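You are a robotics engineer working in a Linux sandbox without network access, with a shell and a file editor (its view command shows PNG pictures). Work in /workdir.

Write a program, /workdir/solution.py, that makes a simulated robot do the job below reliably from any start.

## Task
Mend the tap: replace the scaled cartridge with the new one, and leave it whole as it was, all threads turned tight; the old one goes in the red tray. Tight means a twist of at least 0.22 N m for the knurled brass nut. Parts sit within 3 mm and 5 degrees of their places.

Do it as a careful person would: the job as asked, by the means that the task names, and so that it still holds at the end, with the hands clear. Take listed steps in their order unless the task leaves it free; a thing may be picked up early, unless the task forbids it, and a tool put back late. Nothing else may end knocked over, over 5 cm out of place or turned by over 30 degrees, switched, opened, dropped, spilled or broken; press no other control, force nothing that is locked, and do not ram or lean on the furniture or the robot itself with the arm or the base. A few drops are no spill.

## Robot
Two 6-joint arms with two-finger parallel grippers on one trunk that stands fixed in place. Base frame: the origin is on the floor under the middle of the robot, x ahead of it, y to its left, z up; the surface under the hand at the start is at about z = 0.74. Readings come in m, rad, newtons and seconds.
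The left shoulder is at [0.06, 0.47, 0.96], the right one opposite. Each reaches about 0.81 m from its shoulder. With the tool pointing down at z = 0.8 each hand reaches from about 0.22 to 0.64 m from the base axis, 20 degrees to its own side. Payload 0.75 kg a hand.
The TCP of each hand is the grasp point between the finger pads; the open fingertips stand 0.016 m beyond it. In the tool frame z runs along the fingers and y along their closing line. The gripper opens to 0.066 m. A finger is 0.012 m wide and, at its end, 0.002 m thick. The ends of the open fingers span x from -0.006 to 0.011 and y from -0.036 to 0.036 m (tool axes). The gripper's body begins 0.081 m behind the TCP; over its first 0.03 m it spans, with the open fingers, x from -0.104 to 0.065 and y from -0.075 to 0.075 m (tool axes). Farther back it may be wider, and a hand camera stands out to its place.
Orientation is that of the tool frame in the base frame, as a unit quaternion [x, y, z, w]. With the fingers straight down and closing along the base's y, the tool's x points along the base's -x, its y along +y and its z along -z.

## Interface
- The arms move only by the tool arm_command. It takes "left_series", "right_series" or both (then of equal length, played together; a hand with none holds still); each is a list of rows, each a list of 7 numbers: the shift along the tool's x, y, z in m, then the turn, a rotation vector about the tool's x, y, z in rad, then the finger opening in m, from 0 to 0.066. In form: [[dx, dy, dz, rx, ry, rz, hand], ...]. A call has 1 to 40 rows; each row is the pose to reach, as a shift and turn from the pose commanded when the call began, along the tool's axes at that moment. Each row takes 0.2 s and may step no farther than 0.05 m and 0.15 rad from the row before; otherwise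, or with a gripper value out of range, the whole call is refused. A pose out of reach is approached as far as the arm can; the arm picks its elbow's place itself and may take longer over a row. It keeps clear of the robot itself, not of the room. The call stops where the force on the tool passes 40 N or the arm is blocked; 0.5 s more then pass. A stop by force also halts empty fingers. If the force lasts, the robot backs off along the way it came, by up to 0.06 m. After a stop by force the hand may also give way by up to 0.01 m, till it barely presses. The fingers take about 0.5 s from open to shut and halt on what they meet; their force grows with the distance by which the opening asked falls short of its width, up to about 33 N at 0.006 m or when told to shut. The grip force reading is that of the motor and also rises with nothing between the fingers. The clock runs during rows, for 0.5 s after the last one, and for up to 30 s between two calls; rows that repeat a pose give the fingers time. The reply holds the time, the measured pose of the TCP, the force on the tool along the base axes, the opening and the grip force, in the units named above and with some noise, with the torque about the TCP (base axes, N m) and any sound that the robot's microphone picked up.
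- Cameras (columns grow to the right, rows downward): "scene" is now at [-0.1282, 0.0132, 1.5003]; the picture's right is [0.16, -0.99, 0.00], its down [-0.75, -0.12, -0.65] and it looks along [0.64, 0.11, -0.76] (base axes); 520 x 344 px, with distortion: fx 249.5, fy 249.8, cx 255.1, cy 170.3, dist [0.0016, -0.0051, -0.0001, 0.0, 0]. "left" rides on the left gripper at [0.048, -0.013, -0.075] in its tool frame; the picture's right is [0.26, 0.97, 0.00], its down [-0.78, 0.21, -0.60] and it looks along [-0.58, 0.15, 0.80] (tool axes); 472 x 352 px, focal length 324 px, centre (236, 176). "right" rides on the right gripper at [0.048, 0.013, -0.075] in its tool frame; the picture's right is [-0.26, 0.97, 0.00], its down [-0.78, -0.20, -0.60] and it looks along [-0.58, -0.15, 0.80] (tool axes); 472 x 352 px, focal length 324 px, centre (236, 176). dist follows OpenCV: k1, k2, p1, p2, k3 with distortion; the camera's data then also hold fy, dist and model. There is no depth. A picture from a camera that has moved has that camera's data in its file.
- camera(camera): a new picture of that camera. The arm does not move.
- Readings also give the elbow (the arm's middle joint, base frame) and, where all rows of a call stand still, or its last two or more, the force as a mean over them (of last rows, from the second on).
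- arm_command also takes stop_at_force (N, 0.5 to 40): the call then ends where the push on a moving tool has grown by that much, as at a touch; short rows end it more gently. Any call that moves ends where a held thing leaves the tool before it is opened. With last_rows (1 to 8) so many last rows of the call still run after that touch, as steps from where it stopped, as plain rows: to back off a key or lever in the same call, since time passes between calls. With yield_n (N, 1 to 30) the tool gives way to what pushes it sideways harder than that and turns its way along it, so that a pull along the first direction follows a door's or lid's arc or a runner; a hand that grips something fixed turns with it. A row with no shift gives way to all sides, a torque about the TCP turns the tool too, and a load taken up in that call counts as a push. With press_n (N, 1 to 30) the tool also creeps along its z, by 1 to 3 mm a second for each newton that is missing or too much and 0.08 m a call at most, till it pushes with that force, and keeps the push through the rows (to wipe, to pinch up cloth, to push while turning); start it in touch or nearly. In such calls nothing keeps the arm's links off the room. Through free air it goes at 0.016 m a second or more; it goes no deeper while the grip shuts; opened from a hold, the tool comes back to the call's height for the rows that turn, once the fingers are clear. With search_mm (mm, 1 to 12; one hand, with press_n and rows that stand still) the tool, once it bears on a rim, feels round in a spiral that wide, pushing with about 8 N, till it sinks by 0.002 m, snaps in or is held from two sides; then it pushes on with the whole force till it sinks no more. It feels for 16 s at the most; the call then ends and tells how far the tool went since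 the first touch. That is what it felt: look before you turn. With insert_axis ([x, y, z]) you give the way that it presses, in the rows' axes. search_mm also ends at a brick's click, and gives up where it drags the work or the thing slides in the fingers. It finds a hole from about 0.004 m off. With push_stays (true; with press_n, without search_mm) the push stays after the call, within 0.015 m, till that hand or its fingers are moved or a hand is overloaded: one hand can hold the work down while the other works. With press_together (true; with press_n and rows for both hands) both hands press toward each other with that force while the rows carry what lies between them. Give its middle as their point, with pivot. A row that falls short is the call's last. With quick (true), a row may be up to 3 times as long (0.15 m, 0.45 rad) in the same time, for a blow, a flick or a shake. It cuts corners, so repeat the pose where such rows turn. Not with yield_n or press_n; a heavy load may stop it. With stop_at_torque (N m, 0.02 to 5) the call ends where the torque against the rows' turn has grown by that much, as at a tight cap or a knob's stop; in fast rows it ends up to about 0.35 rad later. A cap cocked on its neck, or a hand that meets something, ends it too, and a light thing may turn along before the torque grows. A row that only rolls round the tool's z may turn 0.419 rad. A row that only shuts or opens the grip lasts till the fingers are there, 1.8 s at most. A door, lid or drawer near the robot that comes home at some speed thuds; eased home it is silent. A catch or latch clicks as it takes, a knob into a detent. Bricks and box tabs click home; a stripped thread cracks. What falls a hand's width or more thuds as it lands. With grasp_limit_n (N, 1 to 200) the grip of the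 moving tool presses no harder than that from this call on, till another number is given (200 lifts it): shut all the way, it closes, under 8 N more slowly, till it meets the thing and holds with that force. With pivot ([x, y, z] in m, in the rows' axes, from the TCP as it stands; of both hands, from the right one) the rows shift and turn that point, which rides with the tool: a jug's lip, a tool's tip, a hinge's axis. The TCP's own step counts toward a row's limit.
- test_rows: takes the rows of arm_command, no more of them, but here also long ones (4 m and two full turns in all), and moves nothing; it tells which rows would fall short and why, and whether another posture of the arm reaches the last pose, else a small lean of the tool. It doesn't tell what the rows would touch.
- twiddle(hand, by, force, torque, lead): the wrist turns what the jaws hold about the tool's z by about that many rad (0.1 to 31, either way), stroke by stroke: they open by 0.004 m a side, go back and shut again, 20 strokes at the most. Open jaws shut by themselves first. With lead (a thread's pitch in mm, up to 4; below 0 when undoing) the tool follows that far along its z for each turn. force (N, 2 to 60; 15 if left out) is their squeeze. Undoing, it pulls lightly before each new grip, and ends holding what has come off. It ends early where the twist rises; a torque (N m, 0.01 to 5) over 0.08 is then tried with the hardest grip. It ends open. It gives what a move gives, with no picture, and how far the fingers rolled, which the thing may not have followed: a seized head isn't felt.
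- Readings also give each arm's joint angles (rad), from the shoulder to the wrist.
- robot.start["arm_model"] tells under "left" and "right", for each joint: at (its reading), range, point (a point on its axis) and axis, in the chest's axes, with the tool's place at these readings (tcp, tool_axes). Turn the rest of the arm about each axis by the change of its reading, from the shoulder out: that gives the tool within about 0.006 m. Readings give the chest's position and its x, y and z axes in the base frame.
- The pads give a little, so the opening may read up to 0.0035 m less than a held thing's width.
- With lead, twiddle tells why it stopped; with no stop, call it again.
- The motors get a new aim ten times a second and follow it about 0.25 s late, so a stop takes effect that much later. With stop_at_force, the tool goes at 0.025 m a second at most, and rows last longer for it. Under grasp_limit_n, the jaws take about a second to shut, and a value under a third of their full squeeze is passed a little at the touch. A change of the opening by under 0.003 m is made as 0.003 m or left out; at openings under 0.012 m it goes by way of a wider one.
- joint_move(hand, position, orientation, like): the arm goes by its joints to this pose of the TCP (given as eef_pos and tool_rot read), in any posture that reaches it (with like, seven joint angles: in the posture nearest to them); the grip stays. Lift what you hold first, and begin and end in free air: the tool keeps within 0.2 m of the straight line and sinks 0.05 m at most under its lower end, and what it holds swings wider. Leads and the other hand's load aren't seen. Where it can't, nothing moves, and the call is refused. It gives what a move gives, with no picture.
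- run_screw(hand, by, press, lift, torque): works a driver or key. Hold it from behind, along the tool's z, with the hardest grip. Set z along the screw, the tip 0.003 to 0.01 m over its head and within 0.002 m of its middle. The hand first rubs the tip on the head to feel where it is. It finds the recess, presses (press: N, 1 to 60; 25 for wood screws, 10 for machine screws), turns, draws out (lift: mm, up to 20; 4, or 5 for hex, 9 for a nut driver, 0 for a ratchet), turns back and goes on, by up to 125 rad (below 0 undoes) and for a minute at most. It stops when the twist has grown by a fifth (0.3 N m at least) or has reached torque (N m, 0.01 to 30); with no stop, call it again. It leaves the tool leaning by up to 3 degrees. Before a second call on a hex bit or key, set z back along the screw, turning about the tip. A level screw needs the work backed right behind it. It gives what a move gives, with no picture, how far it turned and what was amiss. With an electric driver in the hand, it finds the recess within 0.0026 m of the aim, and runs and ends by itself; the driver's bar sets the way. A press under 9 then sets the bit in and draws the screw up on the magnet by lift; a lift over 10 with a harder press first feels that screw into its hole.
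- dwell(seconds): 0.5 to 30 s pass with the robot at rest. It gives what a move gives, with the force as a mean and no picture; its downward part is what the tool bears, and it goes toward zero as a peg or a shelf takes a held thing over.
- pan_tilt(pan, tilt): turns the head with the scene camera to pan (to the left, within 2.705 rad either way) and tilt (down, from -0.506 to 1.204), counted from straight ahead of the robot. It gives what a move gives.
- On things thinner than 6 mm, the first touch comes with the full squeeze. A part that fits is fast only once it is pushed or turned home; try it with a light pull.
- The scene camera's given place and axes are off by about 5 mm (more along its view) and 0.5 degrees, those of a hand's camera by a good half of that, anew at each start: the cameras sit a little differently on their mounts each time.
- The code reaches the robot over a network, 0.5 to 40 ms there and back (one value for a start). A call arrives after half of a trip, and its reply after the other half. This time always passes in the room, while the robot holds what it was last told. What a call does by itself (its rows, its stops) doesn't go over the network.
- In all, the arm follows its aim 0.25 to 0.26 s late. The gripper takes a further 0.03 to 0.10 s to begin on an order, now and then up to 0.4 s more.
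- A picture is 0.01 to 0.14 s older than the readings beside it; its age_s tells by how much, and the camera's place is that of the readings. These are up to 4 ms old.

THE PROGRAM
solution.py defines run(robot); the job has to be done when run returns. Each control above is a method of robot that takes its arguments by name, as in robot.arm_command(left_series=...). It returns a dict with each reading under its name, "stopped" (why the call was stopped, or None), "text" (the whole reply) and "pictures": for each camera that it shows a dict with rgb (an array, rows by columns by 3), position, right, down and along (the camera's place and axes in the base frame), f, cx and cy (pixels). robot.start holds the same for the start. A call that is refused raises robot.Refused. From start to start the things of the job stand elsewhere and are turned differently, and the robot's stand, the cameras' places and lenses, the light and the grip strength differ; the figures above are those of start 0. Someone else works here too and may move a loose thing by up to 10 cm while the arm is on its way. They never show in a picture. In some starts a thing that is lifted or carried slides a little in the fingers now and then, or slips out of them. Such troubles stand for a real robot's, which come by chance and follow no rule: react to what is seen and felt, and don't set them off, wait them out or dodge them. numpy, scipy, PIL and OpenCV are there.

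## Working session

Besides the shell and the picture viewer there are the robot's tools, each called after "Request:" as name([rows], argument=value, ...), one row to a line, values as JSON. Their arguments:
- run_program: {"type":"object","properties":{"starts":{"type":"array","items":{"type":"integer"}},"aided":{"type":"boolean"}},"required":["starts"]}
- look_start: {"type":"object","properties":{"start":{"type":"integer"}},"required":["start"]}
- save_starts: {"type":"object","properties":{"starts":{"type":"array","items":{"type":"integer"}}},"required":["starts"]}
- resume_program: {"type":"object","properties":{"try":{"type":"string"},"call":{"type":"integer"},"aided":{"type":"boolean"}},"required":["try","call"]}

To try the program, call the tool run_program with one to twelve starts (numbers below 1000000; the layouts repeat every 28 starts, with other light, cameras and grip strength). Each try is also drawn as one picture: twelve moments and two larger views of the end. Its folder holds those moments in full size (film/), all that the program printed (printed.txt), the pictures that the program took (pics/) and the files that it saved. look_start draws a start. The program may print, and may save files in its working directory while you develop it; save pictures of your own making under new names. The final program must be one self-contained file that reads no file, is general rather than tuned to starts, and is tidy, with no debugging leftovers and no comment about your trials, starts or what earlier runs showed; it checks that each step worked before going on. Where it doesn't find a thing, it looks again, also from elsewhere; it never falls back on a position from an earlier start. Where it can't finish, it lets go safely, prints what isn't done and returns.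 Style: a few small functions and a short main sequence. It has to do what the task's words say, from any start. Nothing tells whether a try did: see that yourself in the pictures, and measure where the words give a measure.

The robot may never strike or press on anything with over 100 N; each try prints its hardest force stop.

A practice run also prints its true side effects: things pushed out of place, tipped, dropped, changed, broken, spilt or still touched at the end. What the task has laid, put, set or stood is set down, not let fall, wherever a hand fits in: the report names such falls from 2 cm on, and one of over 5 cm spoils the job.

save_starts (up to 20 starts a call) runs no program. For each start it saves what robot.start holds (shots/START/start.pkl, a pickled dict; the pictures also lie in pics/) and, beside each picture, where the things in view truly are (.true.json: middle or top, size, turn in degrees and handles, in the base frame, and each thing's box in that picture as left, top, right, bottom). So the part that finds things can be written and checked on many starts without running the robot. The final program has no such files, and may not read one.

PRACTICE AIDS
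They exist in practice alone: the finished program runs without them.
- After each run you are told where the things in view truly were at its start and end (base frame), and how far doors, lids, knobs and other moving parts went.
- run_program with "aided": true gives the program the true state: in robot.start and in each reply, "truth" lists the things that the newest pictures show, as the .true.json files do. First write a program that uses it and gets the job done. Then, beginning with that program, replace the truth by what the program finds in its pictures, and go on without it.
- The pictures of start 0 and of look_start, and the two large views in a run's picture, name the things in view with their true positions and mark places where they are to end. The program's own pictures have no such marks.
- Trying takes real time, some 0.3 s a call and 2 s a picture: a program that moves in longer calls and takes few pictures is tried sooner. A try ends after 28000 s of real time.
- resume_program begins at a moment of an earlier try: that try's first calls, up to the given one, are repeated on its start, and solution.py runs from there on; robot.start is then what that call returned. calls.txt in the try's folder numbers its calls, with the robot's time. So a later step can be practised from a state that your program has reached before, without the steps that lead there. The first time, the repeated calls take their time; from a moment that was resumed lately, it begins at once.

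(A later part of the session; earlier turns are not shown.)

```bash
cd /workdir && ls && wc -l src/* solution.py && tail -40 solution.py
```

```text
V.pkl
arm1.py
cases.pkl
dev1.py
dev2.py
dev3.py
dev4.py
dev5.py
dev6.py
dev7.py
devlib.py
devlog.py
ed.py
exp1.py
exp2.py
exp3.py
exp4.py
exp5.py
exp6.py
exp7.py
exp8.py
final.py
fit1.pkl
fit2.pkl
kin.py
lib0.py
lifts.py
m.png
mk.py
mont.py
old_b_arm.py
p1.py
p10.py
p11.py
p12.py
p13.py
p14.py
p15.py
p16.py
p17.py
p18.py
p19.py
p2.py
p20.py
p3.py
p4.py
p5.py
p6.py
p7.py
p8.py
p9.py
pics
runs
scenes.pkl
scenes.py
shots
show.py
solution.py
src
src_c4
src_c6
src_c7
src_c8
src_old
start0
stops.py
t1.py
t10.py
t11.py
t12.py
t13.py
t14.py
t2.py
t20.py
t21.py
t22.py
t3.py
t30.py
t31.py
t32.py
t33.py
t34.py
t35.py
t36.py
t37.py
t38.py
t39.py
t4.py
t40.py
t41.py
t42.py
t43.py
t44.py
t45.py
t46.py
t47.py
t48.py
t49.py
t5.py
t50.py
t51.py
t52.py
t53.py
t6.py
t60.py
t61.py
t62.py
t63.py
t64.py
t65.py
t66.py
t67.py
t68.py
t69.py
t7.py
t8.py
t9.py
tab.py
tab2.py
v
   121 src/a_geom.py
   244 src/b_arm.py
   110 src/c_view.py
   241 src/d_parts.py
   149 src/e_calib.py
   300 src/f_bench.py
   494 src/g_skills.py
  1739 solution.py
  3398 total
    def save(s): _pk.dump(s.log, open('log.pkl', 'wb')); _pk.dump(s.cps, open('cps.pkl', 'wb'))
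def st(a,tag='',goal=None):
    T=a.pose
    o=f"{tag} t{a.reply['t']} p{(T[:3,3]*1000).round(1)} tilt{np.degrees(T[:2,2]).round(1)} yaw{np.degrees(wrap(hand_yaw(T))):.1f} F{a.force.round(1)} M{a.torque.round(2)} w{a.width*1000:.1f} ff{a.reply[a.side+'_finger_force']}"
    if goal is not None: o+=f" err{((T[:3,3]-goal[:3,3])*1000).round(1)} {np.degrees(rotvec(T[:3,:3]@goal[:3,:3].T)).round(1)}"
    extra=[l for l in a.reply['text'].split('\n') if not l.startswith(('t:','left_','right_','chest','head pan','left joints','right joints','stops so far'))]
    print(o,*extra)
def run(robot):
    robot = Logged(robot)
    try: main(robot)
    finally: robot.save()
TAP=[None]
NAMES={'lever':('tap lever',(-0.034,0,0.0125)),'shroud':('chrome shroud',(0,0,0.0205)),'nut':('knurled brass nut',(0,0,0.0155)),'old cartridge':('scaled cartridge',(-0.0015,0,0.034)),'new cartridge':('new cartridge',(-0.0015,0,0.034))}
def true_part(robot,part):
    th=[r['truth'] for n,kw,r in robot.log if n!='note' and 'truth' in r]
    if not th: return None
    if TAP[0] is None:
        for T in th:
            d={t['name']:t for t in T if 'centre' in t}
            if 'chrome shroud' in d and 'tap lever' in d:
                TAP[0]=pose([*d['chrome shroud']['centre'][:2],0.74],turn(np.radians(d['tap lever']['yaw']+90))); break
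    name,off=NAMES[part.name]
    t=[t for t in th[-1] if t['name']==name and 'centre' in t]
    if not t or TAP[0] is None: return None
    return inv(TAP[0])@pose(t[0]['centre'],turn(np.radians(t[0]['yaw']+90)))@pose(-np.array(off)),t[0]['tilt']


def main(robot):
    bench=robot.resume(); TAP[0]=bench.TAP
    arm=bench.arm; step,part=steps_of(bench)[bench.k]
    if arm.part: part.pose=upright(arm.pose@arm.hold)
    part.known=False; arm.let_go(); arm.hover(arm.pose)
    try:
        persist(bench,step,part)
        print('ALL DONE')
    except Failed as e:
        print('FAILED',e); withdraw(bench)
    robot.cp('end',bench)
    bench.arm.travel(bench.arm.rest)
    bench.picture()
```

Request:
resume_program(try="047_start3051", call=44, aided=true)

```text
start 3051: the program ran to its end; ended at 610 s after 103 calls; force stops 0; side effects: none; picture: runs/048_start3051/film.png
truly, at the start (base frame, m): new cartridge middle [0.499, -0.275, 0.774], turned -143.0 degrees; chrome shroud middle [0.412, -0.07, 0.831], turned -90.0 degrees; tap lever middle [0.378, -0.07, 0.866], turned -90.0 degrees; red tray top [0.359, 0.107, 0.744], turned -53.0 degrees; red tray middle [0.359, 0.107, 0.752], turned -53.0 degrees; leaflet middle [0.649, -0.065, 0.873], turned -91.0 degrees; valve head middle [0.417, 0.37, 0.767], turned -90.0 degrees; valve head middle [0.337, 0.41, 0.767], turned -90.0 degrees; thermometer middle [0.507, 0.38, 0.76], turned -90.0 degrees
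truly, at the end (base frame, m): new cartridge middle [0.499, -0.275, 0.774], turned -143.0 degrees; chrome shroud middle [0.412, -0.07, 0.831], turned -90.0 degrees; tap lever middle [0.246, -0.192, 0.752], turned -148.0 degrees; scaled cartridge middle [0.411, -0.07, 0.834], turned -90.0 degrees; red tray top [0.359, 0.107, 0.744], turned -53.0 degrees; valve head middle [0.337, 0.41, 0.767], turned -90.0 degrees; valve head middle [0.417, 0.45, 0.767], turned -90.0 degrees; valve head middle [0.417, 0.37, 0.767], turned -90.0 degrees; air vent middle [0.507, 0.45, 0.783], turned -90.0 degrees; thermometer middle [0.507, 0.38, 0.76], turned -90.0 degrees; drilled block middle [0.507, 0.415, 0.751], turned -90.0 degrees
truly, parts that move: element tester range dial turns from 0 (shut) to 150 (open) degrees: 0 at the start, 0 to 0 on the way, 0 at the end
LOST t589.8 p[-123.8 -134.   197.1] tilt[-0.2  0.5] yaw51.6 F[ 1.7  1.8 -6. ] M[ 0.15 -0.18  0.03] w0.0 ff25.6
ALL DONE
```

```bash
cd /workdir && cat runs/048_start3051/log.txt | cut -c1-220 | tail -70
```

```text
STEP take_off lever
   SEEN scan True lever 0.47 p[ 82.1 -67.5  17.5] yaw-166.6 tilt[ 13.6 -55.6] moved[  96.5  -25.8 -156.3] TRUTHERR[250.1  58.   11. ] -47 truetilt 90 call 53
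   SEEN scan True lever 0.64 p[-116.7 -112.6   33.1] yaw-179.8 tilt[  0.3 -57.3] moved[-102.4  -71.  -140.7] TRUTHERR[51.3 12.8 26.6] -60 truetilt 90 call 55
   SEEN scan True lever 0.49 p[100.5 -62.6  19.3] yaw131.5 tilt[42.9 37.9] moved[ 114.9  -20.9 -154.5] TRUTHERR[268.5  62.9  12.8] -109 truetilt 90 call 58
   SEEN scan 0 lever 0.48 p[-17.2   5.3 109.1] yaw73.8 tilt[28.  24.4] moved[ -2.8  46.9 -64.7] TRUTHERR[150.8 130.7 102.6] -166 truetilt 90 call 60
   SEEN scan True lever 0.62 p[85.9 47.4 19.2] yaw8.8 tilt[-8.8 56.6] moved[ 100.3   89.  -154.7] TRUTHERR[253.9 172.8  12.7] 129 truetilt 90 call 62
agreed 0.35993607537052125 [[ 0.9756  0.1561 -0.1543  0.0873]
 [ 0.1516  0.0294  0.988   0.0477]
 [ 0.1588 -0.9873  0.0051  0.0172]
 [ 0.      0.      0.      1.    ]]
   SEEN scan True lever 0.48 p[32.5 24.2 25.2] yaw97.4 tilt[1.3 0.2] moved[  46.9   65.9 -148.6] TRUTHERR[200.5 149.7  18.7] -143 truetilt 90 call 64
   SEEN scan 0 lever 0.36 p[ -5.4   4.8 108.1] yaw-94.6 tilt[-13.9  -6. ] moved[  9.   46.5 -65.7] TRUTHERR[162.6 130.3 101.6] 25 truetilt 90 call 66
   SEEN scan True lever 0.55 p[  9.7 -67.2  33.2] yaw-101.6 tilt[-56.1  10.9] moved[  24.1  -25.5 -140.6] TRUTHERR[177.7  58.3  26.7] 18 truetilt 90 call 69
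   SEEN scan True lever 0.54 p[-14.8  83.   24.9] yaw-58.0 tilt[-48.6 -30.4] moved[  -0.4  124.7 -148.9] TRUTHERR[153.2 208.5  18.4] 62 truetilt 90 call 71
   SEEN scan True lever 0.47 p[ 98.6 -38.7  21. ] yaw135.3 tilt[-40.3 -40.7] moved[ 113.     2.9 -152.8] TRUTHERR[266.6  86.7  14.5] -105 truetilt 90 call 73
agreed 0.3757473894233711 [[ 0.5245 -0.0849 -0.8472 -0.0159]
 [-0.8365  0.1339 -0.5313  0.085 ]
 [ 0.1586  0.9873 -0.0008  0.0228]
 [ 0.      0.      0.      1.    ]]
calib left 4 70.5 0.11724344132506576 [-0.01  0.27  0.03  3.54 -0.2  -1.9 ] [-0.0016 -0.0006 -0.002 ] [ 0.4208 -0.0612  0.7427]
   SEEN scan True lever 0.54 p[-29.  -13.4  27.5] yaw111.5 tilt[-53.3 -21. ] moved[ -14.6   28.2 -146.3] TRUTHERR[139. 112.  21.] -128 truetilt 90 call 85
   SEEN scan True lever 0.53 p[136.8 186.6  24.9] yaw48.2 tilt[ 42.4 -38.5] moved[ 151.2  228.2 -149. ] TRUTHERR[304.8 312.   18.4] 168 truetilt 90 call 87
   SEEN scan True lever 0.35 p[-72.2 -16.7  22.3] yaw52.7 tilt[ 45.6 -34.7] moved[ -57.8   25.  -151.5] TRUTHERR[ 95.8 108.8  15.8] 173 truetilt 90 call 90
   SEEN scan True lever 0.63 p[80.4 35.8 20.7] yaw-10.8 tilt[-10.8 -56.3] moved[  94.8   77.5 -153.1] TRUTHERR[248.4 161.3  14.2] 109 truetilt 90 call 92
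   SEEN scan True lever 0.56 p[-155.9   46.5   22.5] yaw-125.5 tilt[-46.6  33.3] moved[-141.5   88.2 -151.3] TRUTHERR[ 12.1 171.9  16. ] -5 truetilt 90 call 94
agreed 0.33223455297382604 [[ 0.9696 -0.155  -0.1893  0.0808]
 [-0.186   0.0356 -0.9819  0.0357]
 [ 0.1589  0.9873  0.0057  0.0204]
 [ 0.      0.      0.      1.    ]]
   SEEN scan True lever 0.47 p[40.  32.6 24.7] yaw-4.0 tilt[0. 0.] moved[  54.4   74.3 -149.1] TRUTHERR[208.  158.1  18.2] 116 truetilt 90 call 97
   SEEN scan True lever 0.61 p[  6.6 -33.1  35. ] yaw-1.2 tilt[ -0.2 -57. ] moved[  21.     8.5 -138.8] TRUTHERR[174.6  92.3  28.5] 119 truetilt 90 call 99
   SEEN scan True lever 0.60 p[  3.6 -71.1  28.4] yaw79.3 tilt[-56.   11.3] moved[  18.   -29.5 -145.4] TRUTHERR[171.6  54.3  21.9] -161 truetilt 90 call 102
   SEEN scan True lever 0.58 p[30.  21.5 36.4] yaw90.1 tilt[57.1  0.9] moved[  44.4   63.1 -137.5] TRUTHERR[198.  146.9  29.9] -150 truetilt 90 call 104
   SEEN scan True lever 0.51 p[147.8 116.   20.8] yaw-172.4 tilt[-7.5 56.8] moved[ 162.2  157.7 -153. ] TRUTHERR[315.8 241.5  14.3] -52 truetilt 90 call 106
agreed 0.40743419731606384 [[ 0.0029  0.1011  0.9949  0.0294]
 [ 0.987  -0.1603  0.0134  0.0265]
 [ 0.1608  0.9819 -0.1002  0.0305]
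 [ 0.      0.      0.      1.    ]]
   SEEN scan True lever 0.58 p[ 14.1 -75.9  28.8] yaw48.7 tilt[-43.1  37.8] moved[  28.5  -34.3 -145. ] TRUTHERR[182.1  49.5  22.3] 169 truetilt 90 call 108
   SEEN scan True lever 0.55 p[-10.8 -69.6  30.9] yaw111.9 tilt[53.2 20.8] moved[   3.6  -28.  -142.9] TRUTHERR[157.2  55.8  24.4] -128 truetilt 90 call 110
   SEEN scan True lever 0.34 p[-128.3 -307.6   20.7] yaw61.3 tilt[-50.4  27.2] moved[-113.9 -265.9 -153.1] TRUTHERR[  39.7 -182.1   14.2] -179 truetilt 90 call 113
   SEEN scan True lever 0.52 p[-106.3 -127.5   31.2] yaw-73.6 tilt[-55.  -16.2] moved[ -91.9  -85.8 -142.7] TRUTHERR[61.7 -2.  24.7] 46 truetilt 90 call 115
   SEEN scan True lever 0.55 p[  81.9 -155.3   19.5] yaw171.3 tilt[ 8.7 56.6] moved[  96.3 -113.7 -154.3] TRUTHERR[249.9 -29.9  13. ] -69 truetilt 90 call 117
agreed 0.3246327694258561 [[ 0.2797 -0.0429 -0.9591 -0.1058]
 [-0.9469  0.1527 -0.2829 -0.1291]
 [ 0.1586  0.9873  0.0021  0.0328]
 [ 0.      0.      0.      1.    ]]
   SEEN scan True lever 0.51 p[-127.  -121.5   20.1] yaw-26.4 tilt[25.7 51.2] moved[-112.6  -79.9 -153.7] TRUTHERR[41.   3.9 13.6] 94 truetilt 90 call 119
   SEEN scan True lever 0.51 p[-190.8 -200.5   21.1] yaw1.5 tilt[  1.5 -57.3] moved[-176.4 -158.8 -152.7] TRUTHERR[-22.8 -75.1  14.6] 122 truetilt 90 call 121
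   SEEN scan True lever 0.49 p[-127.8 -122.2   20.1] yaw-29.5 tilt[28.2 49.9] moved[-113.4  -80.5 -153.7] TRUTHERR[40.2  3.3 13.6] 90 truetilt 90 call 124
   SEEN scan True lever 0.58 p[-127.2 -122.8   21.4] yaw-26.1 tilt[25.3 51.4] moved[-112.8  -81.2 -152.4] TRUTHERR[40.8  2.6 14.9] 94 truetilt 90 call 126
   SEEN scan True lever 0.60 p[-137.3 -117.1   27. ] yaw-26.5 tilt[25.5 51.3] moved[-122.9  -75.5 -146.8] TRUTHERR[30.7  8.3 20.5] 94 truetilt 90 call 128
agreed 0.6307643728054516 [[ 0.8669  0.1399  0.4784 -0.1203]
 [-0.4677 -0.1034  0.8778 -0.1274]
 [ 0.1723 -0.9848 -0.0241  0.0272]
 [ 0.      0.      0.      1.    ]]
  slide 14 trim[-1.  -1.5] t579.8 p[-92.3 -78.3  66.3] tilt[0.2 0.1] yaw51.8 F[0.5 2.1 4.4] M[-0.18  0.17 -0.04] w0.0 ff24.9 err[ 2.   3.  15.1] [ 0.1 -0.2  0.2]
  slide 6 trim[-1.5 -2.4] t580.7 p[-93.3 -79.6  58.5] tilt[ 0.1 -0. ] yaw51.6 F[1.  3.4 4.4] M[-0.15  0.19  0.  ] w0.0 ff25.5 err[1.  1.7 7.3] [-0.  -0.1 -0.1]
  slide 0 trim[-1.6 -2.8] t581.7 p[-94.1 -80.4  51.7] tilt[0.  0.2] yaw51.7 F[0.8 2.6 4.5] M[-0.2   0.11 -0.01] w0.0 ff25.5 err[0.2 0.9 0.5] [ 0.2 -0.   0. ]
push from t581.7 p[-94.1 -80.4  51.7] tilt[0.  0.2] yaw51.7 F[0.8 2.6 4.5] M[-0.2   0.11 -0.01] w0.0 ff25.5 err[0.2 0.9 0.5] [ 0.2 -0.   0. ]
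push to t587.0 p[-123.5 -134.3   57.7] tilt[-0.1  0.4] yaw51.9 F[ 5.4  8.9 -5.8] M[-0.17  0.15  0.04] w0.0 ff25.4 err[ 1.4  3.2 -0. ] [0.4 0.1 0.2]
LOST t589.8 p[-123.8 -134.   197.1] tilt[-0.2  0.5] yaw51.6 F[ 1.7  1.8 -6. ] M[ 0.15 -0.18  0.03] w0.0 ff25.6
CP lost136 136
STEP take_off lever
   SEEN scan True lever 0.88 p[-148.3 -150.3   -0.4] yaw-57.9 tilt[0.1 0. ] moved[-28.  -22.9 -27.7] TRUTHERR[-0.3  0.6  0.1] 0 truetilt 0 call 144
ALL DONE
CP end 144
```

View /workdir/runs/048_start3051/film.png

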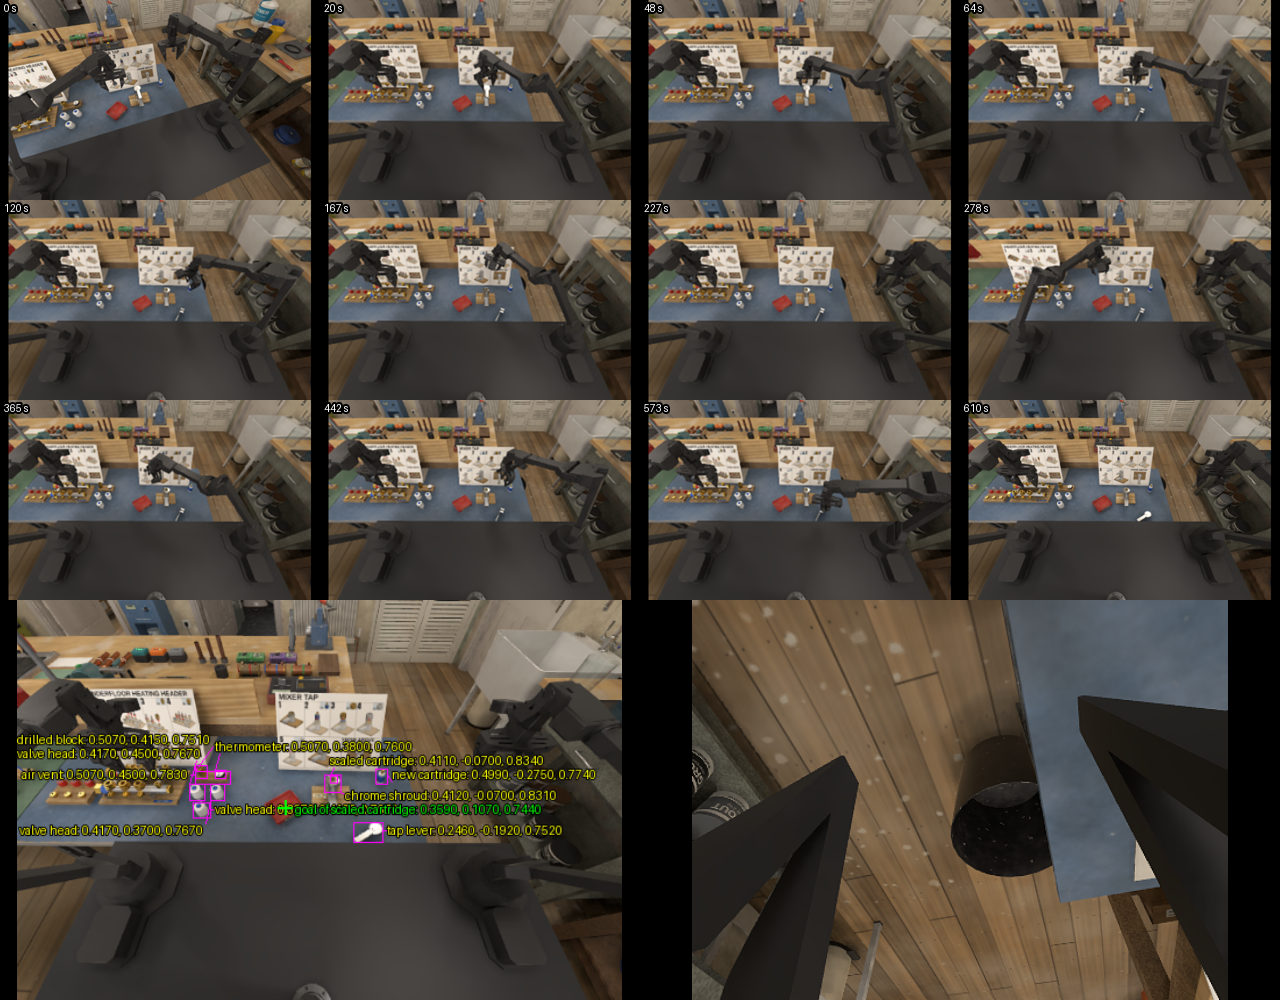

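```bash
cd /workdir && cat src/g_skills.py
```

```text
# ---------------------------------------------------------------- finding, taking and placing a part

STAND_OFF = 0.045                                          # the hand looks at a part from this far back
CLEAR = 0.48                                               # score of a part that is clearly seen
TRIM = np.repeat([0.012, 0.06], 3)                         # the most by which an aim is trimmed


def see(arm, part):
    """Correct the pose of a standing part by a picture from where the hand is. False if it is not there."""
    view = arm.look()
    fits = [fit_part(view, part, part.pose, spread) for spread in (STANDING, TILTED)]
    T, score = fits[int(fits[1][1] > fits[0][1] + 0.04)]
    arm.robot.seen('see', arm, part, view, part.pose, T, score)  # DEV
    if score > CLEAR:
        part.pose = T
    return score > CLEAR


def see_in_hand(arm):
    """Correct the pose of the part in the fingers by a picture; it may have slid or swung. False if it is not seen."""
    view, hand, part = arm.look(), arm.pose, arm.part
    frame = pose(hand[:3, 3] + 0.006 * hand[:3, 2], hand_rot(hand_yaw(hand)))
    fits = [fit_part(view, part, hand @ arm.hold, IN_HAND * share, frame) for share in (0.15, 1, 2.5)]
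    if max(score for _, score in fits) < CLEAR:
        swings = np.outer(np.r_[-5:0, 1:6], [0, 0, 0, 0, 0.33, 0]) + [0, 0, 0.006, 0, 0, 0]
        fits += [fit_part(view, part, T, IN_HAND * 1.8, frame) for T in nudged(hand @ arm.hold, frame, swings)]
    T, score = fits[np.argmax([score - 0.05 * min(k, 3) for k, (_, score) in enumerate(fits)])]
    arm.robot.seen(f'hand {[round(float(f[1]), 2) for f in fits]}', arm, part, view, hand @ arm.hold, T, score)  # DEV
    if score > 0.8 * CLEAR:
        arm.hold = inv(hand) @ T
    return score > 0.8 * CLEAR


def search(bench, part, target, first=True):
    """Look for a part near a place and on the tap, from several sides; one that is not plain must show from three."""
    arm = bench.take_arm(bench.arm_for(target))
    arm.set_grip(OPEN)
    views, guesses = [], []
    for side in (0, 2.0, -2.0, 1.0, -1.0):
        T = view_pose(arm, target + 0.02 * UP, bearing(target - arm.shoulder) + side, 0.28)
        if arm.reaches(T) and clearance(apply(T, hand_points(OPEN)), bench.posts(part)) > 0.015:
            arm.travel(T)
            views.append(arm.look())
            T, score, sure = scan(views[-1], part, bench.places(part, target))
            arm.robot.seen(f'scan {sure}', arm, part, views[-1], part.pose, T, score)  # DEV
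            if score > CLEAR + 0.2 and sure and not tipped(T):
                part.pose, part.known = T, True
                return
            if score > CLEAR and sure:
                guesses += [T] + [T @ pose(2 * part.middle, rot([np.pi, 0, 0]))] * bool(tipped(T))
    T, score = max((agreed(views, part, T) for T in guesses), key=lambda fit: fit[1], default=(None, 0))
    print('agreed', score, T)  # DEV
    if first and guesses and norm((T[:3, 3] - target)[:2]) > 0.06:
        search(bench, part, T[:3, 3] * [1, 1, 0], False)
    elif score > CLEAR + 0.04:
        part.pose, part.known = T, True


def locate(bench, part):
    """Make sure that the part's pose is known: look where it was last, and then farther afield."""
    if not part.known:
        bench.survey()
    around = [(0, 0, 0), (0, 0.17, 0), (0, -0.17, 0), (0.14, 0, 0), (-0.12, 0, 0), (0, 0.32, 0), (0, -0.32, 0)]
    for target in part.pose[:3, 3] * [1, 1, 0] + around:
        if not part.known and cells(bench.table, target):
            search(bench, part, target)
    if not part.known:
        raise Failed(f'the {part.name} is not to be found')


def slide(arm, T, heights):
    """Step the hand through heights above pose T, trimming the aim so that no load pushes it off that line.

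    After each step it yields the height asked for and the height reached.
    """
    trim = np.zeros(6)
    for height in heights:
        arm.follow([moved(shifted(T, height * UP), trim)])
        error = gap(arm.pose, T)
        trim = np.clip(trim + 0.5 * error * [1, 1, 0, 1, 1, 1], -TRIM, TRIM)
        st(arm, f'  slide {height * 1000:.0f} trim{(trim[:2] * 1000).round(1)}', T)  # DEV
        yield height, -error[2]


def descend(arm, T):
    """Come down to pose T beside a part, which is not where it should be if the fingers land on something."""
    arm.go(arm.leant(shifted(T, 0.022 * UP)), step=0.008)
    if any(reached > asked + 0.009 for asked, reached in slide(arm, T, (0.014, 0.006, 0))):
        raise Lost


def shut_on(arm, part, T):
    """Bring the open fingers to pose T and shut them on the part."""
    steps = slide(arm, T, [0] * 4)
    while norm(gap(arm.pose, T)[:3] * [1, 1, 0.5]) > 0.0014 and next(steps, None):
        pass
    arm.hold_still()
    arm.set_grip(0)
    st(arm, 'shut')  # DEV
    if abs(arm.width - part.span(part.pose)) > 0.003:
        raise Lost
    arm.part, arm.hold, arm.held_width = part, inv(arm.pose) @ part.pose, arm.width
    arm.hold[1, 3] = 0


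def take(arm, part, grasp):
    """Go down on the part, looking on the way, and shut the fingers on it."""
    def target():
        if not see(arm, part):
            raise Lost
        return part.gripped() @ grasp

    arm.set_grip(opening(part.span(part.pose)))
    arm.travel(arm.leant(backed(part.gripped() @ grasp, STAND_OFF)))
    descend(arm, target())
    T = target()
    shut_on(arm, part, T)
    return T


def clear_spout(arm):
    """Slide a part that stands close by the spout out from under it."""
    middle = apply(arm.pose @ arm.hold, arm.part.middle)
    away = (middle - [np.clip(middle[0], SPOUT[-1][0], 0), 0, 0]) * [1, 1, 0]
    lack = SPOUT[-1][2] + arm.part.radius + 0.014 - norm(away)
    if lack > 0 and middle[2] < 0.05:
        arm.go(shifted(arm.pose, away / norm(away) * lack + 0.002 * UP), step=0.004)


def lift(arm):
    """Draw the part straight up. As long as it binds, circle the hand under a slowly growing pull."""
    start, height, lead, binds = arm.pose, 0, 0.009, False
    for _ in range(16):
        T = shifted(start, (height + lead) * UP)
        arm.circle(T, min(lead - 0.009, 0.008)) if binds else arm.follow([T])
        risen = arm.pose[2, 3] - start[2, 3]
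        st(arm, f'  slide {(height + lead) * 1000:.0f} lift', start)  # DEV
        binds = risen < height + 0.003
        height, lead = risen, min(lead + 0.004 * binds, 0.029)
        if height > (0.026 if start[2, 3] > 0.08 else 0.012):
            arm.go(raised(shifted(start, height * UP), HOVER), step=0.008)
            return
    raise Lost


def lower(arm, T, force):
    """Lower the hand to pose T till something snaps in or it bears with this force; how far above T it stays."""
    before, snapped = arm.pose[2, 3] - T[2, 3], arm.snapped
    heights = np.r_[np.arange(before - 0.008, 0.016, -0.008), np.arange(min(before - 0.003, 0.013), -0.055, -0.003)]
    for asked, reached in slide(arm, T, heights):
        bears = reached - asked > 0.0014 * force + 0.006 or arm.force[2] > force + 6 * (before - reached > 0.001)
        if bears or arm.snapped > snapped or arm.reply['stopped'] or reached < -0.025:
            break
        before = reached
    return reached


def leave(arm, part):
    """Open the fingers, draw back and look. False if the part is not where it was let go."""
    arm.let_go()
    arm.go(arm.leant(backed(arm.pose, STAND_OFF)), step=0.012)
    part.known = see(arm, part)
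    arm.hover(arm.pose)
    return part.known


def set_down(arm, goal):
    """Put the held part on the table or in the tray. False if it is still held."""
    part = arm.part
    arm.hover(goal @ inv(arm.hold))
    hold, seen = arm.hold, see_in_hand(arm)
    T = goal @ inv(arm.hold)
    if norm(gap(hold, arm.hold)[3:]) > 0.25 or not arm.reaches(T):
        return False
    arm.go(shifted(T, (0.022 if seen else 0.06) * UP), step=0.015)
    if lower(arm, T, 8) > 0.009 and seen:
        lift(arm)
        return False
    part.pose = shifted(goal, gap(T, arm.pose)[:3])
    leave(arm, part)
    return True


def put_aside(bench, *wishes):
    """Set the held part down on the mat; if no room shows, the arm may be hiding it."""
    for _ in range(4):
        bench.survey()
        spot = plan_spot(bench, bench.arm, wishes)
        if spot is None:
            bench.arm.travel(bench.arm.rest)
        elif set_down(bench.arm, spot):
            return
    raise Failed(f'the {bench.arm.part.name} cannot be set down')


def push(bench, part, plan):
    """Push the part along a planned stroke. It then has to be found anew."""
    if plan is None:
        raise Failed(f'the {part.name} is out of reach')
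    arm, path = plan
    bench.take_arm(arm).set_grip(0)
    arm.travel(arm.leant(shifted(path[0], 0.045 * UP)))
    descend(arm, path[0])
    st(arm, 'push from', path[0])  # DEV
    arm.go(*path[1:], step=0.003)
    st(arm, 'push to', path[-1])  # DEV
    arm.hover(arm.pose)
    raise Lost


def pick_up(bench, part, goal=None, keyed=True):
    """Lift the part with a grasp that also serves at the goal if there is one; returns the pose to put it in."""
    plan = plan_grasp(bench, part, part.gripped(), goal, keyed) or plan_grasp(bench, part, part.gripped())
    if plan is None:
        push(bench, part, None if on_tap(part.pose) else plan_shove(bench, part))
    arm, grasp, end = plan
    bench.misses.append(part.gripped() @ grasp)
    take(bench.take_arm(arm), part, grasp)
    bench.misses.pop()
    clear_spout(arm)
    lift(arm)
    return end


def find(bench, part):
    """Make sure that the part's pose is known; if it has fallen over, raise it by quarter turns."""
    locate(bench, part)
    if tipped(part.pose) == 1 and not part.rolls:
        push(bench, part, plan_topple(bench, part))
    if tipped(part.pose):
        pick_up(bench, part)
        put_aside(bench)
        raise Lost


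# ---------------------------------------------------------------- the steps of the job

STROKE = 2.6                                               # the wrist rolls this far to either side
TIGHT = 0.42                                               # twist to read at the nut, the wrist's friction included


def put_at_hand(bench, part):
    """Stand the held part where the main arm can take it to the tap, or at least reach it."""
    near = lambda spot, distance: bench.main.distance(spot[:3, 3]) < distance
    put_aside(bench, lambda spot: near(spot, 0.56) and plan_grasp(bench, part, spot, part.seat, part.keyed),
              lambda spot: near(spot, 0.64))


def take_off(bench, part):
    """Lift a part off the tap and stand it on the mat."""
    find(bench, part)
    if on_tap(part.pose):
        pick_up(bench, part)
        put_at_hand(bench, part)
    return part.known and not on_tap(part.pose)


def in_tray(bench, part):
    bench.find_tray()
    return part.known and bench.in_tray(apply(part.pose, part.middle))


def discard(bench, part):
    """Stand the old cartridge in the red tray."""
    def target():
        inward = (bench.arm.shoulder - bench.tray) * [1, 1, 0]
        return bench.tray + inward / norm(inward) * np.clip(norm(inward) - 0.68, 0, 0.012)

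    locate(bench, part)
    if in_tray(bench, part):
        return True
    find(bench, part)
    pick_up(bench, part, pose(target()), False)
    arm = bench.arm
    for _ in range(3):
        goal = facing(arm, part, target(), inv(arm.hold))
        if effort(arm, goal @ inv(arm.hold)) < np.inf:
            arm.hover(goal @ inv(arm.hold))
            bench.find_tray()
            if norm(target() - goal[:3, 3]) < 0.012 and set_down(arm, goal):
                return in_tray(bench, part)
    onward = lambda limit: lambda spot: plan_grasp(bench, part, spot, pose(target()), False, limit)
    put_aside(bench, onward(1.5), onward(np.inf))
    return False


def check_tray(bench, part):
    """With the hands clear, see that the old cartridge still stands in the tray."""
    bench.arm.travel(bench.arm.rest)
    view = bench.picture()
    part.known &= part.colour(view.colours(view.project(apply(part.pose, part.top)))).mean() > 0.4
    print('check tray', part.colour(view.colours(view.project(apply(part.pose, part.top)))).mean())  # DEV
    return discard(bench, part)


def insert(arm, part, end):
    """Push the held part home on the tap. False if it does not go in."""
    arm.hover(end @ inv(arm.hold))
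    if not see_in_hand(arm):
        return False
    T = end @ inv(arm.hold)
    if effort(arm, T) == np.inf or T[2, 2] > -0.96:
        return False
    arm.go(raised(T, HOVER + 0.012), raised(T, HOVER + 0.003), step=0.008)
    arm.snapped = False
    for radius in (0.003, 0.005):
        above = lower(arm, T, 10)
        if above < 0.0025:
            break
        arm.circle(shifted(T, (above - 0.004) * UP), radius)
        st(arm, 'wiggle', T)  # DEV
    if arm.snapped or lower(arm, T, part.push if above < 0.025 else 10) < 0.005:
        return True
    lift(arm)
    return False


def put_on(bench, part):
    """Put a part on the tap, as far as its seat, its thread or its catch."""
    find(bench, part)
    end = pick_up(bench, part, shifted(part.seat, part.travel * UP), part.keyed)
    if end is None or not insert(bench.arm, part, end):
        put_at_hand(bench, part)
        return False
    part.pose = end
    return leave(bench.arm, part) and seated(part, part.travel)


def seated(part, height=0.0):
    straight = part.pose[2, 2] > np.cos(0.06) and (part.name != 'lever' or abs(bearing(part.pose[:3, 0])) < 0.055)
    return straight and norm(part.pose[:3, 3] - part.seat[:3, 3] - height * UP) < 0.003


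def press_home(arm, part):
    """Press with both fingertips on the top of a part on the tap, and look at it again."""
    radius, _, height = apply(part.seat, part.top[0])
    R = hand_rot(bearing(-arm.shoulder))
    T = arm.leant(pose(height * UP - R @ FINGERTIP, R), height * UP)
    arm.set_grip(2 * radius - 0.002)
    arm.travel(shifted(T, 0.03 * UP))
    lower(arm, T, 34)
    st(arm, 'pressed', T)  # DEV
    arm.hold_still()
    arm.go(arm.leant(shifted(T, 0.025 * UP)), step=0.008)
    arm.set_grip(OPEN)
    part.known = see(arm, part)
    arm.hover(arm.pose)


def snap_on(bench, part):
    """Put on a part that is fast only once it has snapped in."""
    if not put_on(bench, part):
        return False
    if not bench.arm.snapped:
        press_home(bench.arm, part)
    return bench.arm.snapped and part.known and seated(part)


def grip_nut(arm, nut, side):
    """Take the nut with the hand upright and the wrist at one end of its stroke."""
    nut.pose = pose(nut.pose[2, 3] * UP)
    T = nut.pose @ pose((nut.grip + 0.006) * UP, hand_rot(bearing(-arm.shoulder) + side * STROKE))
    T = take(arm, nut, inv(nut.pose) @ arm.leant(T, apply(nut.pose, nut.grip * UP)))
    if off_axis(arm, T):
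        grip_again(arm, nut, T)
    return T


def off_axis(arm, T):
    """Whether the fingers have shut so far to the side of pose T that the hand would bind as it turns."""
    return abs((inv(T) @ arm.pose)[0, 3]) > 0.002


def grip_again(arm, nut, T):
    for _ in range(3):
        arm.let_go()
        arm.roll(arm.joints_for(T)[5] - arm.aim[5], 0.3)
        shut_on(arm, nut, T)
        if not off_axis(arm, T):
            break


def comes_up(arm):
    """Whether a light pull lifts what the fingers hold; it is put down again."""
    held = arm.pose
    light = all(arm.force[2] > -12 for _ in slide(arm, held, (0.003, 0.006, 0.009, 0.012)))
    st(arm, 'pull', held)  # DEV
    free = light and arm.pose[2, 3] - held[2, 3] > 0.0045
    arm.go(shifted(held, -0.002 * UP) if free else held, step=0.004)
    st(arm, 'back', held)  # DEV
    return free


def unscrew(bench, nut):
    """Turn the nut until a light pull lifts it, and take it off."""
    find(bench, nut)
    if not on_tap(nut.pose):
        return True
    arm = bench.take_arm(bench.main)
    T = grip_nut(arm, nut, -1)
    for _ in range(9):
        if comes_up(arm):
            nut.pose = shifted(nut.seat, nut.travel * UP)
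            return leave(arm, nut) and take_off(bench, nut)
        arm.roll(-0.3, 0.05)
        st(arm, 'break')  # DEV
        arm.roll(0.3 - 2 * STROKE, 0.2, stop_at_torque=0.6)
        st(arm, 'stroke')  # DEV
        grip_again(arm, nut, T)
    raise Failed('the nut does not come off')


def wring(arm):
    """Turn on in small steps till the nut is tight; the twist that it then bears."""
    for _ in range(20):
        arm.roll(0.012, 0.1)
        st(arm, 'tight')  # DEV
        if arm.torque[2] > TIGHT:
            break
    return arm.torque[2]


def tighten(bench, nut):
    """Screw the nut down, pressing lightly, and tighten it. If it has gone on askew, take it off and begin anew."""
    find(bench, nut)
    if not on_tap(nut.pose):
        persist(bench, put_on, nut)
    arm = bench.take_arm(bench.main)
    T = grip_nut(arm, nut, 1)
    for stroke in range(10):
        arm.hold_still(0.004)
        st(arm, 'press', T)  # DEV
        free = arm.roll(2 * STROKE, 0.1 if stroke < 2 else 0.06, stop_at_torque=0.22)
        st(arm, 'stroke', T)  # DEV
        tight = not free and wring(arm) > 0.8 * TIGHT
        if tight:
            break
        grip_again(arm, nut, shifted(T, -0.001 * min(stroke + 1, 4) * UP))
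    nut.pose = nut.seat
    if leave(arm, nut) and seated(nut):
        return tight
    persist(bench, unscrew, nut)
    return False


def persist(bench, step, part):
    """Do a step until it has checked out, looking for the part anew whenever it is lost."""
    for _ in range(10):
        print('STEP', step.__name__, part.name)  # DEV
        try:
            if step(bench, part):
                return
        except Lost:
            arm = bench.arm
            st(arm, 'LOST')  # DEV
            bench.robot.cp(f'lost{bench.robot.n}', bench)  # DEV
            if arm.part:
                part.pose = upright(arm.pose @ arm.hold)
            part.known = False
            arm.let_go()
            arm.hover(arm.pose)
    raise Failed('it went wrong each time')


def steps_of(bench):
    lever, shroud, nut, old, new = bench.parts
    return [(take_off, lever), (take_off, shroud), (unscrew, nut), (discard, old), (put_on, new),
            (put_on, nut), (tighten, nut), (snap_on, shroud), (snap_on, lever), (check_tray, old)]


def withdraw(bench):
    """Put back whatever is still held where it came from, and move the hand clear."""
    arm = bench.arm
    with contextlib.suppress(Lost):
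        if arm.part and arm.pose[2, 3] > HOVER - 0.01:
            T = arm.part.pose @ inv(arm.hold)
            arm.hover(T)
            lower(arm, T, 10)
    arm.let_go()
    arm.travel(arm.rest)


def run(robot):
    bench = Bench(robot)
    steps = steps_of(bench)
    try:
        bench.set_up()
        while steps:
            persist(bench, *steps[0])
            steps.pop(0)
        print('The tap is mended and the old cartridge is in the tray.')
    except (Failed, robot.Refused, ValueError) as trouble:
        print(f'Stopped: {trouble}. Not done:', ', '.join(f'{step.__name__}({part.name})' for step, part in steps))
        withdraw(bench)
```

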